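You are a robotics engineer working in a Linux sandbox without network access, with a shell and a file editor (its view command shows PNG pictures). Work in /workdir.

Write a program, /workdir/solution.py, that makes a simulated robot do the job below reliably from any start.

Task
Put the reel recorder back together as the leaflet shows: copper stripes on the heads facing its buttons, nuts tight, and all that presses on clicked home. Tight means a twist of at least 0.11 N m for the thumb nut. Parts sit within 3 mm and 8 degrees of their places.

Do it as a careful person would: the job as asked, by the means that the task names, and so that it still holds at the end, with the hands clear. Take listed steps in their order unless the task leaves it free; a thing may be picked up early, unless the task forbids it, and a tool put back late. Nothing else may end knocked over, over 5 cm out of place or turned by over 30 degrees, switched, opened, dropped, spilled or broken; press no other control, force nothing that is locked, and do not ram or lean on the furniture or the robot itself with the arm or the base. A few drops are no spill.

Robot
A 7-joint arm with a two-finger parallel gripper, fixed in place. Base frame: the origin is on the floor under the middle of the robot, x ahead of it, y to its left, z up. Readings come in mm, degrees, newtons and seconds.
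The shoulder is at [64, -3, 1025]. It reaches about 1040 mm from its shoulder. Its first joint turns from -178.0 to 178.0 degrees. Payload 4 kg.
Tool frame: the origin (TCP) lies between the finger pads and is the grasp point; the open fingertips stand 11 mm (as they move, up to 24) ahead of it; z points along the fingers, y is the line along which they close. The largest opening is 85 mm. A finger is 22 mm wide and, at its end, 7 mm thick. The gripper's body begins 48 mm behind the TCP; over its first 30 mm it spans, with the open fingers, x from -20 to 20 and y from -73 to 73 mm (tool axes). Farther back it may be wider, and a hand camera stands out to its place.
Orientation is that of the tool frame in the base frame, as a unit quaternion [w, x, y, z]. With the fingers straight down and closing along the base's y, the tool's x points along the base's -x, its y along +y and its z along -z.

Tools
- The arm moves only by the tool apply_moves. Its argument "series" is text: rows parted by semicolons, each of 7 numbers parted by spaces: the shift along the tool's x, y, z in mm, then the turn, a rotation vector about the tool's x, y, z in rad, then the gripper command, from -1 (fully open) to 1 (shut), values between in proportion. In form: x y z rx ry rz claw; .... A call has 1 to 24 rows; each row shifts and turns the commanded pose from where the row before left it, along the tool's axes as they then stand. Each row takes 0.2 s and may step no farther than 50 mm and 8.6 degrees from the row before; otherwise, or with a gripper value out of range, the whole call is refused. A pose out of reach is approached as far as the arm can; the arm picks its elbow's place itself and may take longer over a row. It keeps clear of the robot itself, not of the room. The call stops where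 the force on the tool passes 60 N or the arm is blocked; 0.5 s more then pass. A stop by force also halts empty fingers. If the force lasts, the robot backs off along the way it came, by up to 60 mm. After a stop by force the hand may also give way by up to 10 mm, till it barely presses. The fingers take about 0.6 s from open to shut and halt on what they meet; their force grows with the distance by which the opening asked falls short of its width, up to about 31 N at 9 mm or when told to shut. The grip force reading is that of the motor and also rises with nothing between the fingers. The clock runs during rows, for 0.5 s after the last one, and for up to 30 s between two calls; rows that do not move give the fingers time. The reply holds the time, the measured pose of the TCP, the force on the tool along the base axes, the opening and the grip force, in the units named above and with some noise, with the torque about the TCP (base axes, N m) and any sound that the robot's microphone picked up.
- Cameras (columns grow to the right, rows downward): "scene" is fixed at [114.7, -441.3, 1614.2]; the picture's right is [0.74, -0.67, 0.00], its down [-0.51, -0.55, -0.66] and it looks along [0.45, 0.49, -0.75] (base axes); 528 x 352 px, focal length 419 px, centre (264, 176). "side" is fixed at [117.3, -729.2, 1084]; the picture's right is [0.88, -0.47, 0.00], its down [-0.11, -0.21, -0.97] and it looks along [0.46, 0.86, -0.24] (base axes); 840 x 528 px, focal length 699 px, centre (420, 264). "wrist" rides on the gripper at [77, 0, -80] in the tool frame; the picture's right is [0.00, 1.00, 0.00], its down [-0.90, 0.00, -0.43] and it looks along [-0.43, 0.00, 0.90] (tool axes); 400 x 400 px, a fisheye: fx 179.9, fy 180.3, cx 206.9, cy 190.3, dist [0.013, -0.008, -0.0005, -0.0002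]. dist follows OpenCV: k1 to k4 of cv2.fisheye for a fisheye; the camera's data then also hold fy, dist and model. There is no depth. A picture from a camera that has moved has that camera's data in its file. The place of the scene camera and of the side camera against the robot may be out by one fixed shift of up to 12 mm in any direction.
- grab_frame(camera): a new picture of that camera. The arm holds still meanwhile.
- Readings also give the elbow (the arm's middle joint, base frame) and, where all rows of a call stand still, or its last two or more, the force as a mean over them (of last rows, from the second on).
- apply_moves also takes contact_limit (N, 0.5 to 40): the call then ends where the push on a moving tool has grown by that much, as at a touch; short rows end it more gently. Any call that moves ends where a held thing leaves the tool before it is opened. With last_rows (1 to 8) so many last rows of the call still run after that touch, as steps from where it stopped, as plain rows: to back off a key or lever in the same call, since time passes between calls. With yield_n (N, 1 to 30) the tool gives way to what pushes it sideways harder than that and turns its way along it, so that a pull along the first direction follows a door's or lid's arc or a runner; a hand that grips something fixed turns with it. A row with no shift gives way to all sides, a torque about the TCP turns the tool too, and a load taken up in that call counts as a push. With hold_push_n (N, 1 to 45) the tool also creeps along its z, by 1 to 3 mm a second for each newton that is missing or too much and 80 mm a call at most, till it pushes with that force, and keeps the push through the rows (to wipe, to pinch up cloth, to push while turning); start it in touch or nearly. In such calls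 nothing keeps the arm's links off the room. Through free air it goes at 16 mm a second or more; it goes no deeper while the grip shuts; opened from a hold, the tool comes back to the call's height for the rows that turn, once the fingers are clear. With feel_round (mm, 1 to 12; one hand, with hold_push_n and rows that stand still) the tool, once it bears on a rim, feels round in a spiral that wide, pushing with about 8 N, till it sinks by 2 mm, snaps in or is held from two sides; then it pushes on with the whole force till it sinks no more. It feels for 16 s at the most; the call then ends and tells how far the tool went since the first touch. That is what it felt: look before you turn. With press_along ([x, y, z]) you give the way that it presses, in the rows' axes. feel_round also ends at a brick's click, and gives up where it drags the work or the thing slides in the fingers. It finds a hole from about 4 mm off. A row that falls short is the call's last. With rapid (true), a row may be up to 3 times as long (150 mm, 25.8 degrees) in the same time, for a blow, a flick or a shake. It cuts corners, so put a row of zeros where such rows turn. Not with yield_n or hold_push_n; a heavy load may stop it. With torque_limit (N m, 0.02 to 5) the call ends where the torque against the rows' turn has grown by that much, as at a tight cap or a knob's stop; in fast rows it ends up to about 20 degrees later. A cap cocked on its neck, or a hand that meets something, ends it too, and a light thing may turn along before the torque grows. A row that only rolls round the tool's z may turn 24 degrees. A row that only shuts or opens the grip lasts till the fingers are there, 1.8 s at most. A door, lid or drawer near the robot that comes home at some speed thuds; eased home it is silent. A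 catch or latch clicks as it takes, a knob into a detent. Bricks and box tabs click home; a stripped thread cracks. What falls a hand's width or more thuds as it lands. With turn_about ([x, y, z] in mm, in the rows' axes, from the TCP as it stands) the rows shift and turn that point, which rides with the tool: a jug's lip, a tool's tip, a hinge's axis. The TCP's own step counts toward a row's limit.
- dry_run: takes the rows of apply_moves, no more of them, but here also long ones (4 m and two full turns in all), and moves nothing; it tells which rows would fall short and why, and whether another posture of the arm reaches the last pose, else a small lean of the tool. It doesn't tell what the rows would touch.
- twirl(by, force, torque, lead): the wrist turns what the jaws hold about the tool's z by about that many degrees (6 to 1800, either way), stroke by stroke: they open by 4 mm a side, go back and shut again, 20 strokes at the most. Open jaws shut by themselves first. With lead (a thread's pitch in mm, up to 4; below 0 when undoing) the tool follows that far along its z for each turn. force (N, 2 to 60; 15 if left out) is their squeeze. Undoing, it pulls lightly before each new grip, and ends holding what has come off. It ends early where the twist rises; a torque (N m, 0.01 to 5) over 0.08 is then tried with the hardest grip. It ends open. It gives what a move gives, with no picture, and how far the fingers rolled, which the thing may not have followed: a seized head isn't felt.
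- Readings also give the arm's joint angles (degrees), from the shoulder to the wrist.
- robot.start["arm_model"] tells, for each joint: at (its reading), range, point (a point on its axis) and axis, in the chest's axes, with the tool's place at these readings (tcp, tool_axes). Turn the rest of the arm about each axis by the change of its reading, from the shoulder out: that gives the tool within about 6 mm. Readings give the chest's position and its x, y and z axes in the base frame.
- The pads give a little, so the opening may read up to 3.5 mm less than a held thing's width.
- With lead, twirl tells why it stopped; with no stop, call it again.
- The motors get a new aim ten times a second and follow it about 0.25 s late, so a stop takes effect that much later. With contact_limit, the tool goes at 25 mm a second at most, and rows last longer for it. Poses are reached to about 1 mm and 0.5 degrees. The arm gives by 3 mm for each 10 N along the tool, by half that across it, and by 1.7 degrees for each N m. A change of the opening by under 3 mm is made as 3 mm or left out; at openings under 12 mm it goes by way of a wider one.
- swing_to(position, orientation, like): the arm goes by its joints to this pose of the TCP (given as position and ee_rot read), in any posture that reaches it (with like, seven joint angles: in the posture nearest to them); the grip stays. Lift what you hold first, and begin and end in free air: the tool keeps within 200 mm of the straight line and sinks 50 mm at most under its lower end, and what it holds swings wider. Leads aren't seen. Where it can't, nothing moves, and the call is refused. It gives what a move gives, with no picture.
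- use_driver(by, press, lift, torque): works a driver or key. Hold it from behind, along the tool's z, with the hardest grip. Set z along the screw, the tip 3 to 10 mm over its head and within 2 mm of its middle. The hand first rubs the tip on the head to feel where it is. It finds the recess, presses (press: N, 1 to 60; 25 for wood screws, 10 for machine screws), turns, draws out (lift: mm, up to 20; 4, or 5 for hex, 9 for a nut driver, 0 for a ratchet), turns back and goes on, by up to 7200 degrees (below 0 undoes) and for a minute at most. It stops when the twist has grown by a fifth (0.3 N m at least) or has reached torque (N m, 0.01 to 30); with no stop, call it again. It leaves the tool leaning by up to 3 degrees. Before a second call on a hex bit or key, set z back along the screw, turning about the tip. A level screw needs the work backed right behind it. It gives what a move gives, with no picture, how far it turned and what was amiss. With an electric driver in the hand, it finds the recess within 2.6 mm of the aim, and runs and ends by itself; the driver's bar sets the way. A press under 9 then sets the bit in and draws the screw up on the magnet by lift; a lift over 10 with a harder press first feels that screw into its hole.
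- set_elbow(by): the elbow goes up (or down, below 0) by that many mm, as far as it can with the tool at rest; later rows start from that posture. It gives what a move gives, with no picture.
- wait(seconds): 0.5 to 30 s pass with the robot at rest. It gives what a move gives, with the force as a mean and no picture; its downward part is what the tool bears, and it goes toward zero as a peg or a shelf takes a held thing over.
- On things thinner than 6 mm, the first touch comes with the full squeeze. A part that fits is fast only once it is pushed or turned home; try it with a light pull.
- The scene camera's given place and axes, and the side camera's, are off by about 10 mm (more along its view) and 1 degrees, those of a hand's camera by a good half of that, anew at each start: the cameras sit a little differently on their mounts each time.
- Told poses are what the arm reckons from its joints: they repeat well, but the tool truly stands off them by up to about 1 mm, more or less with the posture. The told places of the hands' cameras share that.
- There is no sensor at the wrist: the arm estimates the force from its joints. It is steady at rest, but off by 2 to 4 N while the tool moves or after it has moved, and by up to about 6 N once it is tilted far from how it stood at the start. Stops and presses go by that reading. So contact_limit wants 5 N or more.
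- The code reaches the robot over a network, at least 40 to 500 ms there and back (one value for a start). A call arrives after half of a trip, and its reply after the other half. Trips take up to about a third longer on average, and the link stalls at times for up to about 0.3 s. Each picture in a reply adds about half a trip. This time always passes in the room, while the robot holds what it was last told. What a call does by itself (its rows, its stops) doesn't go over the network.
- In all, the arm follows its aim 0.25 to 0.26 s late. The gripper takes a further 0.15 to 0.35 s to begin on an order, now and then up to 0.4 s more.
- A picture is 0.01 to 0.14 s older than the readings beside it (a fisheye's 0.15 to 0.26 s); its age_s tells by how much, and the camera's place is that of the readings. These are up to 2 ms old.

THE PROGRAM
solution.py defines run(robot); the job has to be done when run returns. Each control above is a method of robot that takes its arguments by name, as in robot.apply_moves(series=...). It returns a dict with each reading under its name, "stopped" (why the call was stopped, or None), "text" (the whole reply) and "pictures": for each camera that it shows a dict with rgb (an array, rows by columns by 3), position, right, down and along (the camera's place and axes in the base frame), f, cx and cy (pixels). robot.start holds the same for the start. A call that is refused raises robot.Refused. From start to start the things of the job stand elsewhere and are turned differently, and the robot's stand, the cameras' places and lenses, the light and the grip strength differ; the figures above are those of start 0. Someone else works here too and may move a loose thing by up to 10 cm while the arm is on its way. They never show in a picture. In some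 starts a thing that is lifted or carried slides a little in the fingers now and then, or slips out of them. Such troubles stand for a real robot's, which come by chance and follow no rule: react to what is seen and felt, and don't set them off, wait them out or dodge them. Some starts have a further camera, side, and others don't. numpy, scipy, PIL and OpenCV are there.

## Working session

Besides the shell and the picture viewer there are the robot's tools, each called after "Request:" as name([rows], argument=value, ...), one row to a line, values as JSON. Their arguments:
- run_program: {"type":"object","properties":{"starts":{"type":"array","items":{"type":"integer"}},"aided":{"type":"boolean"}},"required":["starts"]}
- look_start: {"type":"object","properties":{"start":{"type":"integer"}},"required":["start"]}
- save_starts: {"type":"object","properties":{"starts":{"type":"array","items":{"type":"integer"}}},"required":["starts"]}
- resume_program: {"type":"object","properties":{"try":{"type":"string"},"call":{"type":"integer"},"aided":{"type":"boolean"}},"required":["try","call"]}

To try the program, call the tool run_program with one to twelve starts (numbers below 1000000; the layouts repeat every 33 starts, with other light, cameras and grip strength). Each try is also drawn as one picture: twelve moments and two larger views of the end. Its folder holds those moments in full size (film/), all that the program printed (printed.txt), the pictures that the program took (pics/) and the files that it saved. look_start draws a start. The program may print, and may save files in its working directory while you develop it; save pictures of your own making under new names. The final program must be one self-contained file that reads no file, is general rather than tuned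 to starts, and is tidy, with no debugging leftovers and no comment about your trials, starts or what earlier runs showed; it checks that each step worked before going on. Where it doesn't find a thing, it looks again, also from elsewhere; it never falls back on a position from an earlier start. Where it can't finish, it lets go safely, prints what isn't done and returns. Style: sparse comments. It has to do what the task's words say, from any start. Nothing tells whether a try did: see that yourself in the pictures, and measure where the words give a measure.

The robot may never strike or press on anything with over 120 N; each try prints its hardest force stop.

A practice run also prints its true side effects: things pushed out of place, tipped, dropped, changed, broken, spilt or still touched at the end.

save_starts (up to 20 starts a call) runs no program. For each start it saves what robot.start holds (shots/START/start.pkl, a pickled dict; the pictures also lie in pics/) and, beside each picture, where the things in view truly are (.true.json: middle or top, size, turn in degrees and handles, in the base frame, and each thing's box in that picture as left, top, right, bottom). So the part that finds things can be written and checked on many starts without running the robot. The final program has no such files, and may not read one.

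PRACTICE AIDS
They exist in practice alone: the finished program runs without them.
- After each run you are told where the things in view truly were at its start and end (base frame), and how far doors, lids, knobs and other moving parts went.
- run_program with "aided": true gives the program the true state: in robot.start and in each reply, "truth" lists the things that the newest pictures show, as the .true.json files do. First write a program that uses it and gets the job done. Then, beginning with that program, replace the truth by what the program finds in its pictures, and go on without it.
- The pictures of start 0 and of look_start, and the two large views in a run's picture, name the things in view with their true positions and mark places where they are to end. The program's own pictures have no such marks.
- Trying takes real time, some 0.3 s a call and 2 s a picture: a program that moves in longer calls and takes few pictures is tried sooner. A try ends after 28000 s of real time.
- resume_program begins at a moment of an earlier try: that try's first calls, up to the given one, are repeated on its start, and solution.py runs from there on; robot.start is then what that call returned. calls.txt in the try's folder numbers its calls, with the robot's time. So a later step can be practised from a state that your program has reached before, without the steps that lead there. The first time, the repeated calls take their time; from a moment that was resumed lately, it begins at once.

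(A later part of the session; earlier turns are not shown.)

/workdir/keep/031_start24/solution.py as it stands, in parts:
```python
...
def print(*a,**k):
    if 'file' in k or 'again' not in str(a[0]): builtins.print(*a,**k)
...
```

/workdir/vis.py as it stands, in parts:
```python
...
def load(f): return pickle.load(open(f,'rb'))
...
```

Request:
run_program(starts=[123,57,90,125,131,165,166,167,168,169], aided=true)

```text
start 123: the program ran to its end; ended at 1732 s after 779 calls; force stops 0; side effects: none; picture: runs/036_start123/film.png
truly, at the start (base frame, mm): reel recorder deck middle [400.0, -269.0, 804.0], turned -136.0 degrees; reel table middle [790.0, 8.0, 751.0], turned 43.0 degrees; full tape reel middle [628.0, -137.0, 767.0], turned -136.0 degrees; guide roller middle [475.0, 59.0, 755.0], turned 93.0 degrees; reel table middle [148.0, -685.0, 751.0], turned -15.0 degrees; empty tape reel middle [263.0, -494.0, 767.0], turned -136.0 degrees; guide roller middle [25.0, -532.0, 755.0], turned 155.0 degrees; pinch roller middle [228.0, -172.0, 755.0], turned -120.0 degrees; reel keeper middle [477.0, -74.0, 759.0], turned -100.0 degrees; control knob middle [369.0, -24.0, 757.0], turned -6.0 degrees; reel keeper middle [198.0, -344.0, 759.0], turned -48.0 degrees; control knob middle [506.0, 92.0, 757.0], turned 110.0 degrees; thumb nut middle [630.0, 187.0, 746.0], turned 34.0 degrees; thumb nut middle [179.0, -263.0, 755.0], turned -88.0 degrees; thumb nut middle [-3.0, -511.0, 755.0], turned 42.0 degrees; erase head middle [470.0, -20.0, 759.0], turned 45.0 degrees
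truly, at the end (base frame, mm): reel recorder deck middle [401.0, -270.0, 804.0], turned -136.0 degrees; reel table middle [482.0, -253.0, 829.0], turned -33.0 degrees; full tape reel middle [482.0, -253.0, 840.0], turned -135.0 degrees; guide roller middle [453.0, -159.0, 834.0], turned 73.0 degrees; reel table middle [382.0, -351.0, 829.0], turned 36.0 degrees; empty tape reel middle [383.0, -351.0, 840.0], turned -136.0 degrees; guide roller middle [288.0, -319.0, 834.0], turned 172.0 degrees; pinch roller middle [316.0, -269.0, 834.0], turned -119.0 degrees; reel keeper middle [482.0, -253.0, 857.0], turned -155.0 degrees; control knob middle [419.0, -119.0, 833.0], turned -25.0 degrees; reel keeper middle [382.0, -351.0, 857.0], turned 25.0 degrees; control knob middle [387.0, -151.0, 833.0], turned 71.0 degrees; thumb nut middle [316.0, -269.0, 847.0], turned 66.0 degrees; thumb nut middle [453.0, -158.0, 847.0], turned 44.0 degrees; thumb nut middle [288.0, -319.0, 847.0], turned 175.0 degrees; erase head middle [389.0, -211.0, 834.0], turned -136.0 degrees
guide roller: the guide roller is no longer where it lay; trying again
reel keeper: the reel keeper lies otherwise than it seemed; trying again
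The recorder is together.
real 3428 s, in calls 3056 s

start 57: the program ran to its end; ended at 1750 s after 738 calls; force stops 0; side effects: none; picture: runs/036_start57/film.png
truly, at the start (base frame, mm): reel recorder deck middle [400.0, -269.0, 804.0], turned -136.0 degrees; reel table middle [790.0, 8.0, 751.0], turned 43.0 degrees; full tape reel middle [628.0, -137.0, 767.0], turned -136.0 degrees; guide roller middle [475.0, 59.0, 755.0], turned 93.0 degrees; reel table middle [148.0, -685.0, 751.0], turned -15.0 degrees; empty tape reel middle [263.0, -494.0, 767.0], turned -136.0 degrees; guide roller middle [25.0, -532.0, 755.0], turned 155.0 degrees; pinch roller middle [228.0, -172.0, 755.0], turned -120.0 degrees; reel keeper middle [477.0, -74.0, 759.0], turned -100.0 degrees; control knob middle [369.0, -24.0, 757.0], turned -6.0 degrees; reel keeper middle [198.0, -344.0, 759.0], turned -48.0 degrees; control knob middle [506.0, 92.0, 757.0], turned 110.0 degrees; thumb nut middle [630.0, 187.0, 746.0], turned 34.0 degrees; thumb nut middle [179.0, -263.0, 755.0], turned -88.0 degrees; thumb nut middle [-3.0, -511.0, 755.0], turned 42.0 degrees; erase head middle [470.0, -20.0, 759.0], turned 45.0 degrees
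truly, at the end (base frame, mm): reel recorder deck middle [400.0, -270.0, 804.0], turned -136.0 degrees; reel table middle [482.0, -253.0, 829.0], turned -35.0 degrees; full tape reel middle [482.0, -253.0, 840.0], turned -133.0 degrees; reel table middle [382.0, -351.0, 829.0], turned 26.0 degrees; empty tape reel middle [383.0, -351.0, 840.0], turned -137.0 degrees; guide roller middle [289.0, -319.0, 834.0], turned 178.0 degrees; pinch roller middle [316.0, -269.0, 834.0], turned -114.0 degrees; reel keeper middle [482.0, -253.0, 857.0], turned -168.0 degrees; control knob middle [418.0, -119.0, 833.0], turned -23.0 degrees; reel keeper middle [382.0, -351.0, 857.0], turned 24.0 degrees; control knob middle [386.0, -151.0, 833.0], turned 72.0 degrees; thumb nut middle [316.0, -269.0, 847.0], turned 52.0 degrees; thumb nut middle [452.0, -158.0, 847.0], turned 49.0 degrees; thumb nut middle [288.0, -320.0, 847.0], turned 161.0 degrees; erase head middle [389.0, -211.0, 834.0], turned -136.0 degrees; play head middle [363.0, -236.0, 834.0], turned -136.0 degrees
The recorder is together.
real 3200 s, in calls 2826 s

start 90: the program ran to its end; ended at 1678 s after 738 calls; force stops 0; side effects: none; picture: runs/036_start90/film.png
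truly, at the start (base frame, mm): reel recorder deck middle [400.0, -269.0, 804.0], turned -136.0 degrees; reel table middle [790.0, 8.0, 751.0], turned 43.0 degrees; full tape reel middle [628.0, -137.0, 767.0], turned -136.0 degrees; guide roller middle [475.0, 59.0, 755.0], turned 93.0 degrees; reel table middle [148.0, -685.0, 751.0], turned -15.0 degrees; empty tape reel middle [263.0, -494.0, 767.0], turned -136.0 degrees; guide roller middle [25.0, -532.0, 755.0], turned 155.0 degrees; pinch roller middle [228.0, -172.0, 755.0], turned -120.0 degrees; control knob middle [369.0, -24.0, 757.0], turned -6.0 degrees; reel keeper middle [198.0, -344.0, 759.0], turned -48.0 degrees; control knob middle [506.0, 92.0, 757.0], turned 110.0 degrees; thumb nut middle [630.0, 187.0, 746.0], turned 34.0 degrees; thumb nut middle [179.0, -263.0, 755.0], turned -88.0 degrees; thumb nut middle [-3.0, -511.0, 755.0], turned 42.0 degrees; erase head middle [470.0, -20.0, 759.0], turned 45.0 degrees; play head middle [640.0, 0.0, 759.0], turned -44.0 degrees
truly, at the end (base frame, mm): reel recorder deck middle [401.0, -269.0, 804.0], turned -136.0 degrees; reel table middle [483.0, -253.0, 829.0], turned -30.0 degrees; full tape reel middle [482.0, -253.0, 840.0], turned -131.0 degrees; guide roller middle [453.0, -159.0, 834.0], turned 71.0 degrees; reel table middle [382.0, -350.0, 829.0], turned 36.0 degrees; empty tape reel middle [382.0, -351.0, 840.0], turned -136.0 degrees; guide roller middle [288.0, -320.0, 834.0], turned 169.0 degrees; pinch roller middle [315.0, -268.0, 834.0], turned -120.0 degrees; reel keeper middle [482.0, -253.0, 857.0], turned -167.0 degrees; control knob middle [419.0, -119.0, 833.0], turned -16.0 degrees; reel keeper middle [382.0, -351.0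, 857.0], turned 15.0 degrees; control knob middle [386.0, -150.0, 833.0], turned 74.0 degrees; thumb nut middle [316.0, -268.0, 847.0], turned 62.0 degrees; thumb nut middle [453.0, -158.0, 847.0], turned 52.0 degrees; thumb nut middle [288.0, -319.0, 847.0], turned 171.0 degrees; play head middle [363.0, -236.0, 834.0], turned -135.0 degrees
The recorder is together.
real 3158 s, in calls 2806 s

start 125: the program ran to its end; ended at 2044 s after 975 calls; force stops 0; side effects: none; picture: runs/036_start125/film.png
truly, at the start (base frame, mm): reel recorder deck middle [477.0, 37.0, 804.0], turned -90.0 degrees; reel table middle [550.0, 244.0, 754.0], turned 116.0 degrees; full tape reel middle [543.0, 292.0, 767.0], turned -90.0 degrees; guide roller middle [369.0, 406.0, 755.0], turned 166.0 degrees; reel table middle [492.0, -419.0, 754.0], turned -172.0 degrees; empty tape reel middle [542.0, -218.0, 767.0], turned -90.0 degrees; guide roller middle [356.0, -227.0, 755.0], turned -39.0 degrees; pinch roller middle [254.0, -242.0, 746.0], turned -12.0 degrees; reel keeper middle [476.0, 472.0, 759.0], turned -111.0 degrees; control knob middle [243.0, 242.0, 752.0], turned -100.0 degrees; reel keeper middle [313.0, -301.0, 759.0], turned 81.0 degrees; control knob middle [249.0, 475.0, 748.0], turned -35.0 degrees; thumb nut middle [301.0, 470.0, 755.0], turned 152.0 degrees; thumb nut middle [416.0, -309.0, 755.0], turned 99.0 degrees; thumb nut middle [311.0, -36.0, 755.0], turned -70.0 degrees; erase head middle [377.0, 358.0, 759.0], turned 65.0 degrees
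truly, at the end (base frame, mm): reel recorder deck middle [478.0, 37.0, 804.0], turned -90.0 degrees; reel table middle [522.0, -32.0, 829.0], turned 53.0 degrees; full tape reel middle [522.0, 108.0, 840.0], turned -87.0 degrees; guide roller middle [435.0, 152.0, 834.0], turned 125.0 degrees; reel table middle [523.0, 107.0, 829.0], turned -118.0 degrees; empty tape reel middle [522.0, -33.0, 840.0], turned -89.0 degrees; guide roller middle [434.0, -77.0, 834.0], turned -17.0 degrees; pinch roller middle [418.0, -23.0, 834.0], turned -21.0 degrees; reel keeper middle [523.0, 107.0, 857.0], turned -141.0 degrees; control knob middle [383.0, 156.0, 833.0], turned 87.0 degrees; reel keeper middle [523.0, -33.0, 857.0], turned 121.0 degrees; control knob middle [383.0, 111.0, 833.0], turned -18.0 degrees; thumb nut middle [418.0, -23.0, 847.0], turned -159.0 degrees; thumb nut middle [435.0, -78.0, 847.0], turned -27.0 degrees; thumb nut middle [435.0, 152.0, 847.0], turned 50.0 degrees; erase head middle [428.0, 70.0, 834.0], turned -90.0 degrees
thumb nut: it slipped out of the fingers; trying again
thumb nut: it slipped out of the fingers; trying again
reel table: the reel table is no longer where it lay; trying again
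The recorder is together.
real 3348 s, in calls 2933 s

start 131: the program ran to its end; ended at 1531 s after 678 calls; force stops 0; side effects: none; picture: runs/036_start131/film.png
truly, at the start (base frame, mm): reel recorder deck middle [440.0, 127.0, 804.0], turned -7.0 degrees; reel table middle [491.0, 421.0, 754.0], turned 149.0 degrees; full tape reel middle [535.0, 355.0, 767.0], turned -90.0 degrees; guide roller middle [271.0, 319.0, 755.0], turned 27.0 degrees; reel table middle [601.0, -72.0, 754.0], turned 74.0 degrees; empty tape reel middle [535.0, -155.0, 767.0], turned -90.0 degrees; guide roller middle [430.0, -142.0, 755.0], turned 63.0 degrees; pinch roller middle [264.0, -65.0, 755.0], turned -33.0 degrees; reel keeper middle [409.0, 534.0, 759.0], turned -162.0 degrees; control knob middle [392.0, 578.0, 748.0], turned 90.0 degrees; reel keeper middle [379.0, -330.0, 759.0], turned -33.0 degrees; control knob middle [429.0, 487.0, 757.0], turned -74.0 degrees; thumb nut middle [343.0, 430.0, 755.0], turned -100.0 degrees; thumb nut middle [475.0, -287.0, 755.0], turned -105.0 degrees; thumb nut middle [323.0, -56.0, 755.0], turned -120.0 degrees; erase head middle [299.0, 576.0, 750.0], turned 58.0 degrees
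truly, at the end (base frame, mm): reel recorder deck middle [440.0, 127.0, 804.0], turned -7.0 degrees; reel table middle [376.0, 179.0, 829.0], turned 131.0 degrees; full tape reel middle [376.0, 179.0, 840.0], turned -9.0 degrees; guide roller middle [322.0, 97.0, 834.0], turned 3.0 degrees; reel table middle [515.0, 163.0, 829.0], turned 91.0 degrees; empty tape reel middle [515.0, 163.0, 840.0], turned -4.0 degrees; guide roller middle [549.0, 70.0, 834.0], turned 96.0 degrees; pinch roller middle [493.0, 60.0, 834.0], turned 38.0 degrees; reel keeper middle [376.0, 180.0, 857.0], turned 171.0 degrees; control knob middle [357.0, 41.0, 833.0], turned 19.0 degrees; reel keeper middle [515.0, 163.0, 857.0], turned 42.0 degrees; control knob middle [312.0, 46.0, 833.0], turned -110.0 degrees; thumb nut middle [493.0, 60.0, 847.0], turned -60.0 degrees; thumb nut middle [550.0, 71.0, 847.0], turned 29.0 degrees; thumb nut middle [321.0, 97.0, 847.0], turned 4.0 degrees; erase head middle [402.0, 81.0, 834.0], turned -6.0 degrees
The recorder is together.
real 3101 s, in calls 2729 s

start 165: the program ran to its end; ended at 2152 s after 978 calls; force stops 0; side effects: none; picture: runs/036_start165/film.png
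truly, at the start (base frame, mm): reel recorder deck middle [570.0, 150.0, 804.0], turned -90.0 degrees; reel table middle [613.0, 591.0, 754.0], turned -72.0 degrees; full tape reel middle [635.0, 405.0, 767.0], turned -90.0 degrees; guide roller middle [351.0, 495.0, 748.0], turned 88.0 degrees; reel table middle [728.0, -272.0, 752.0], turned 59.0 degrees; empty tape reel middle [635.0, -105.0, 767.0], turned -90.0 degrees; guide roller middle [484.0, -271.0, 755.0], turned 7.0 degrees; pinch roller middle [353.0, -21.0, 751.0], turned 109.0 degrees; reel keeper middle [532.0, 543.0, 759.0], turned -143.0 degrees; control knob middle [350.0, 594.0, 753.0], turned 0.0 degrees; reel keeper middle [392.0, -143.0, 759.0], turned -166.0 degrees; control knob middle [365.0, 237.0, 757.0], turned -92.0 degrees; thumb nut middle [436.0, 542.0, 755.0], turned 73.0 degrees; thumb nut middle [529.0, -319.0, 751.0], turned -166.0 degrees; thumb nut middle [416.0, 8.0, 755.0], turned 37.0 degrees; erase head middle [346.0, 399.0, 754.0], turned 166.0 degrees
truly, at the end (base frame, mm): reel recorder deck middle [571.0, 150.0, 804.0], turned -90.0 degrees; reel table middle [616.0, 220.0, 829.0], turned -95.0 degrees; full tape reel middle [616.0, 220.0, 840.0], turned -92.0 degrees; guide roller middle [528.0, 265.0, 834.0], turned 97.0 degrees; reel table middle [616.0, 79.0, 829.0], turned 88.0 degrees; empty tape reel middle [616.0, 80.0, 840.0], turned -95.0 degrees; guide roller middle [527.0, 35.0, 834.0], turned 23.0 degrees; pinch roller middle [510.0, 90.0, 834.0], turned 154.0 degrees; reel keeper middle [616.0, 220.0, 857.0], turned -171.0 degrees; control knob middle [476.0, 223.0, 833.0], turned 52.0 degrees; reel keeper middle [616.0, 80.0, 857.0], turned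 -122.0 degrees; control knob middle [476.0, 268.0, 833.0], turned -106.0 degrees; thumb nut middle [511.0, 90.0, 847.0], turned 122.0 degrees; thumb nut middle [528.0, 35.0, 847.0], turned 70.0 degrees; thumb nut middle [528.0, 265.0, 847.0], turned 151.0 degrees; erase head middle [521.0, 183.0, 834.0], turned -90.0 degrees
play head: it slipped out of the fingers; trying again
full reel: the grip on the full reel failed; trying again
The recorder is together.
real 3579 s, in calls 3171 s

start 166: the program ran to its end; ended at 1766 s after 841 calls; force stops 0; side effects: none; picture: runs/036_start166/film.png
truly, at the start (base frame, mm): reel recorder deck middle [473.0, 151.0, 804.0], turned -90.0 degrees; reel table middle [524.0, 504.0, 754.0], turned -54.0 degrees; full tape reel middle [537.0, 406.0, 767.0], turned -90.0 degrees; guide roller middle [297.0, 530.0, 755.0], turned 178.0 degrees; reel table middle [545.0, -319.0, 751.0], turned 22.0 degrees; empty tape reel middle [539.0, -104.0, 767.0], turned -90.0 degrees; guide roller middle [310.0, -232.0, 755.0], turned 174.0 degrees; pinch roller middle [439.0, -76.0, 755.0], turned -48.0 degrees; reel keeper middle [448.0, 594.0, 759.0], turned 109.0 degrees; control knob middle [252.0, 492.0, 753.0], turned -84.0 degrees; reel keeper middle [362.0, -94.0, 759.0], turned 80.0 degrees; control knob middle [251.0, 580.0, 753.0], turned 8.0 degrees; thumb nut middle [400.0, 330.0, 755.0], turned 109.0 degrees; thumb nut middle [250.0, -117.0, 751.0], turned 86.0 degrees; thumb nut middle [468.0, -275.0, 755.0], turned 114.0 degrees; erase head middle [292.0, 150.0, 759.0], turned 117.0 degrees
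truly, at the end (base frame, mm): reel recorder deck middle [473.0, 151.0, 804.0], turned -90.0 degrees; reel table middle [518.0, 220.0, 829.0], turned -79.0 degrees; full tape reel middle [518.0, 221.0, 840.0], turned -88.0 degrees; guide roller middle [431.0, 266.0, 834.0], turned 144.0 degrees; reel table middle [519.0, 81.0, 829.0], turned 97.0 degrees; empty tape reel middle [519.0, 81.0, 840.0], turned -93.0 degrees; guide roller middle [430.0, 36.0, 834.0], turned -148.0 degrees; pinch roller middle [413.0, 90.0, 834.0], turned -22.0 degrees; reel keeper middle [519.0, 81.0, 857.0], turned 63.0 degrees; control knob middle [378.0, 268.0, 833.0], turned -31.0 degrees; reel keeper middle [518.0, 221.0, 857.0], turned 125.0 degrees; control knob middle [378.0, 223.0, 833.0], turned 46.0 degrees; thumb nut middle [430.0, 266.0, 847.0], turned 147.0 degrees; thumb nut middle [431.0, 36.0, 847.0], turned -41.0 degrees; thumb nut middle [414.0, 90.0, 847.0], turned -100.0 degrees; erase head middle [423.0, 184.0, 834.0], turned -90.0 degrees
green cap: the green cap lies otherwise than it seemed; trying again
The recorder is together.
real 3276 s, in calls 2891 s

start 167: the program ran to its end; ended at 1761 s after 859 calls; force stops 0; side effects: none; picture: runs/036_start167/film.png
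truly, at the start (base frame, mm): reel recorder deck middle [672.0, 119.0, 804.0], turned -90.0 degrees; reel table middle [712.0, 554.0, 754.0], turned 135.0 degrees; full tape reel middle [738.0, 374.0, 767.0], turned -90.0 degrees; guide roller middle [550.0, 533.0, 755.0], turned 64.0 degrees; reel table middle [705.0, -314.0, 754.0], turned -107.0 degrees; empty tape reel middle [736.0, -136.0, 767.0], turned -90.0 degrees; guide roller middle [448.0, -102.0, 748.0], turned 83.0 degrees; pinch roller middle [451.0, -25.0, 751.0], turned -176.0 degrees; reel keeper middle [485.0, 499.0, 759.0], turned -52.0 degrees; control knob middle [565.0, 471.0, 757.0], turned -54.0 degrees; reel keeper middle [487.0, -246.0, 759.0], turned 58.0 degrees; control knob middle [529.0, 310.0, 757.0], turned -42.0 degrees; thumb nut middle [450.0, 419.0, 751.0], turned -90.0 degrees; thumb nut middle [574.0, -331.0, 755.0], turned 125.0 degrees; thumb nut middle [646.0, -116.0, 755.0], turned 6.0 degrees; erase head middle [607.0, 555.0, 759.0], turned 84.0 degrees
truly, at the end (base frame, mm): reel recorder deck middle [673.0, 119.0, 804.0], turned -90.0 degrees; reel table middle [717.0, 189.0, 829.0], turned 99.0 degrees; full tape reel middle [718.0, 189.0, 840.0], turned -92.0 degrees; guide roller middle [630.0, 234.0, 834.0], turned 11.0 degrees; reel table middle [718.0, 49.0, 829.0], turned -108.0 degrees; empty tape reel middle [718.0, 49.0, 840.0], turned -88.0 degrees; guide roller middle [629.0, 5.0, 834.0], turned -39.0 degrees; pinch roller middle [613.0, 59.0, 834.0], turned 174.0 degrees; reel keeper middle [718.0, 189.0, 857.0], turned -91.0 degrees; control knob middle [578.0, 192.0, 833.0], turned -79.0 degrees; reel keeper middle [717.0, 49.0, 857.0], turned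 86.0 degrees; control knob middle [578.0, 237.0, 833.0], turned -2.0 degrees; thumb nut middle [630.0, 234.0, 847.0], turned -91.0 degrees; thumb nut middle [612.0, 59.0, 847.0], turned -119.0 degrees; thumb nut middle [629.0, 4.0, 847.0], turned 113.0 degrees; erase head middle [623.0, 152.0, 834.0], turned -90.0 degrees
guide roller: it slipped out of the fingers; trying again
thumb nut: the thumb nut is no longer where it lay; trying again
thumb nut: it slipped out of the fingers; trying again
reel table: it slipped out of the fingers; trying again
The recorder is together.
real 3468 s, in calls 3067 s

start 168: the program ran to its end; ended at 1732 s after 715 calls; force stops 0; side effects: none; picture: runs/036_start168/film.png
truly, at the start (base frame, mm): reel recorder deck middle [478.0, 115.0, 804.0], turned -90.0 degrees; reel table middle [629.0, 545.0, 754.0], turned 156.0 degrees; full tape reel middle [543.0, 370.0, 767.0], turned -90.0 degrees; guide roller middle [283.0, 418.0, 755.0], turned 41.0 degrees; reel table middle [607.0, -202.0, 754.0], turned -147.0 degrees; empty tape reel middle [544.0, -140.0, 767.0], turned -90.0 degrees; guide roller middle [246.0, -20.0, 746.0], turned 123.0 degrees; pinch roller middle [370.0, -234.0, 755.0], turned -76.0 degrees; reel keeper middle [370.0, 547.0, 759.0], turned -30.0 degrees; control knob middle [294.0, 477.0, 757.0], turned 94.0 degrees; reel keeper middle [366.0, -193.0, 759.0], turned 153.0 degrees; control knob middle [391.0, 296.0, 757.0], turned -126.0 degrees; thumb nut middle [446.0, 344.0, 755.0], turned -95.0 degrees; thumb nut middle [473.0, -332.0, 755.0], turned -14.0 degrees; thumb nut middle [333.0, 124.0, 755.0], turned -47.0 degrees; erase head middle [437.0, 510.0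, 759.0], turned -179.0 degrees
truly, at the end (base frame, mm): reel recorder deck middle [478.0, 115.0, 804.0], turned -90.0 degrees; reel table middle [524.0, 185.0, 829.0], turned 162.0 degrees; full tape reel middle [524.0, 185.0, 840.0], turned -87.0 degrees; guide roller middle [435.0, 230.0, 834.0], turned -8.0 degrees; reel table middle [524.0, 45.0, 829.0], turned -123.0 degrees; empty tape reel middle [524.0, 45.0, 840.0], turned -88.0 degrees; guide roller middle [435.0, 0.0, 834.0], turned 157.0 degrees; pinch roller middle [418.0, 55.0, 834.0], turned -23.0 degrees; reel keeper middle [523.0, 185.0, 857.0], turned -66.0 degrees; control knob middle [383.0, 188.0, 833.0], turned 59.0 degrees; reel keeper middle [523.0, 45.0, 857.0], turned -179.0 degrees; control knob middle [383.0, 233.0, 833.0], turned 179.0 degrees; thumb nut middle [435.0, 230.0, 847.0], turned -16.0 degrees; thumb nut middle [418.0, 55.0, 847.0], turned 128.0 degrees; thumb nut middle [436.0, 0.0, 847.0], turned 36.0 degrees; erase head middle [428.0, 148.0, 834.0], turned -90.0 degrees
The recorder is together.
real 3267 s, in calls 2910 s

start 169: the program ran to its end; ended at 1732 s after 713 calls; force stops 0; side effects: none; picture: runs/036_start169/film.png
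truly, at the start (base frame, mm): reel recorder deck middle [570.0, 100.0, 804.0], turned -90.0 degrees; reel table middle [612.0, 573.0, 751.0], turned 38.0 degrees; full tape reel middle [635.0, 355.0, 767.0], turned -90.0 degrees; guide roller middle [389.0, 449.0, 755.0], turned -92.0 degrees; reel table middle [818.0, -249.0, 745.0], turned 69.0 degrees; empty tape reel middle [635.0, -155.0, 767.0], turned -90.0 degrees; guide roller middle [516.0, -127.0, 755.0], turned -62.0 degrees; pinch roller middle [383.0, -175.0, 755.0], turned -47.0 degrees; reel keeper middle [527.0, 440.0, 759.0], turned 144.0 degrees; control knob middle [411.0, 150.0, 757.0], turned -64.0 degrees; reel keeper middle [496.0, -323.0, 759.0], turned 111.0 degrees; control knob middle [535.0, 550.0, 757.0], turned 112.0 degrees; thumb nut middle [487.0, 348.0, 755.0], turned 36.0 degrees; thumb nut middle [377.0, -255.0, 755.0], turned -140.0 degrees; thumb nut middle [383.0, 41.0, 755.0], turned 118.0 degrees; erase head middle [521.0, 399.0, 759.0], turned -54.0 degrees
truly, at the end (base frame, mm): reel recorder deck middle [570.0, 100.0, 804.0], turned -90.0 degrees; reel table middle [615.0, 169.0, 829.0], turned -46.0 degrees; full tape reel middle [615.0, 169.0, 840.0], turned -92.0 degrees; guide roller middle [528.0, 215.0, 834.0], turned -112.0 degrees; reel table middle [615.0, 30.0, 829.0], turned 91.0 degrees; empty tape reel middle [615.0, 30.0, 840.0], turned -94.0 degrees; guide roller middle [528.0, -15.0, 834.0], turned -39.0 degrees; pinch roller middle [511.0, 40.0, 834.0], turned -13.0 degrees; reel keeper middle [615.0, 170.0, 857.0], turned 117.0 degrees; control knob middle [475.0, 218.0, 833.0], turned -46.0 degrees; reel keeper middle [615.0, 30.0, 857.0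], turned 156.0 degrees; control knob middle [475.0, 173.0, 833.0], turned 96.0 degrees; thumb nut middle [527.0, 215.0, 847.0], turned 117.0 degrees; thumb nut middle [510.0, 40.0, 847.0], turned -13.0 degrees; thumb nut middle [527.0, -15.0, 847.0], turned -153.0 degrees; erase head middle [520.0, 133.0, 834.0], turned -91.0 degrees
The recorder is together.
real 3288 s, in calls 2918 s
```

```bash
cd /workdir && cp sol_v3.py solution.py && md5sum solution.py; grep -B3 -A2 "passed its limit" runs/036*/calls_full.txt | cut -c1-330
```

```text
76912c26ed13e2a518e556f08c13b8c5  solution.py
```

```bash
cd /workdir && md5sum solution.py sol_v3.py && python3 - <<'E'
import pickle,glob,re,collections
import numpy as np
for d in sorted(glob.glob('runs/036*')):
    log=pickle.load(open(d+'/log.pkl','rb'))['log']
    heard=collections.Counter(); tq=[]; lean=[]; F=[]
    for n,(name,k,r) in enumerate(log):
        if not isinstance(r,dict): continue
        for s in re.findall('[a-z]+',str(r.get('heard',''))): heard[s]+=1
        if name=='twirl' and 'torque asked' in (r.get('stopped') or ''): tq.append(k['torque'])
        lean+=re.findall(r'(the \w+ (?:leant|struck|rammed)[^\n]*|blocked[^\n;]*)',r.get('text','') or '')
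        if 'ft_force' in r and 'hold_push_n' not in k: F.append((round(float(np.linalg.norm(r['ft_force']))),n,name))
    print(d,dict(heard),tq,lean,sorted(F)[-3:])
E
grep -E "picked (reel table|thumb nut)" runs/036_start123/trace.txt
```

```text
76912c26ed13e2a518e556f08c13b8c5  solution.py
76912c26ed13e2a518e556f08c13b8c5  sol_v3.py
runs/036_start123 {'snap': 9} [0.19, 0.19, 0.19] [] [(7, 153, 'set_elbow'), (7, 670, 'apply_moves'), (7, 671, 'set_elbow')]
runs/036_start125 {'snap': 9, 'thud': 2} [0.19, 0.19, 0.19] [] [(5, 928, 'apply_moves'), (5, 929, 'apply_moves'), (5, 930, 'apply_moves')]
runs/036_start131 {'snap': 9} [0.19, 0.19, 0.19] [] [(4, 187, 'apply_moves'), (4, 505, 'apply_moves'), (6, 583, 'apply_moves')]
runs/036_start165 {'snap': 9, 'thud': 1} [0.19, 0.19, 0.19] [] [(6, 973, 'apply_moves'), (7, 836, 'apply_moves'), (9, 568, 'apply_moves')]
runs/036_start166 {'snap': 9} [0.19, 0.19, 0.19] [] [(4, 825, 'apply_moves'), (5, 443, 'apply_moves'), (5, 796, 'apply_moves')]
runs/036_start167 {'snap': 9} [0.19, 0.19, 0.19] [] [(6, 815, 'apply_moves'), (7, 180, 'apply_moves'), (7, 188, 'apply_moves')]
runs/036_start168 {'snap': 9} [0.19, 0.19, 0.19] [] [(6, 218, 'apply_moves'), (6, 241, 'apply_moves'), (6, 486, 'apply_moves')]
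runs/036_start169 {'snap': 9} [0.19, 0.19, 0.19] [] [(6, 414, 'apply_moves'), (6, 446, 'apply_moves'), (9, 494, 'apply_moves')]
runs/036_start57 {'snap': 9} [0.19, 0.19, 0.19] [] [(4, 669, 'apply_moves'), (4, 722, 'apply_moves'), (5, 476, 'apply_moves')]
runs/036_start90 {'snap': 9} [0.19, 0.19, 0.19] [] [(6, 211, 'apply_moves'), (6, 231, 'apply_moves'), (6, 534, 'apply_moves')]
323 picked thumb nut p[ 178.6 -263.5  755. ] tilt 0 yaw 159 m 2.02 w 21.6 held [ 0.   0.  19.7] pitch 0
368 picked thumb nut p[  -3.8 -510.5  755. ] tilt 0 yaw -39 m 1.80 w 21.9 held [ 0.   0.  19.7] pitch 0
404 picked thumb nut p[630.  186.2 746. ] tilt 0 yaw -164 m 1.89 w 21.6 held [ 0.   0.  22.1] pitch 0
445 picked reel table p[790.   7. 750.] tilt 14 yaw 94 m 2.26 w 44.8 held [-3.   0.  16.3] pitch 10
462 picked reel table p[607.5  14.4 754. ] tilt 0 yaw 45 m 2.28 w 44.0 held [ 0.   0.  18.1] pitch 0
499 picked reel table p[ 146.7 -685.6  750.8] tilt 16 yaw -9 m 2.19 w 45.6 held [ 0.   0.  17.8] pitch 0
516 picked reel table p[ 118.6 -515.8  754. ] tilt 0 yaw 0 m 2.31 w 45.6 held [ 0.   0.  18.1] pitch 0
```

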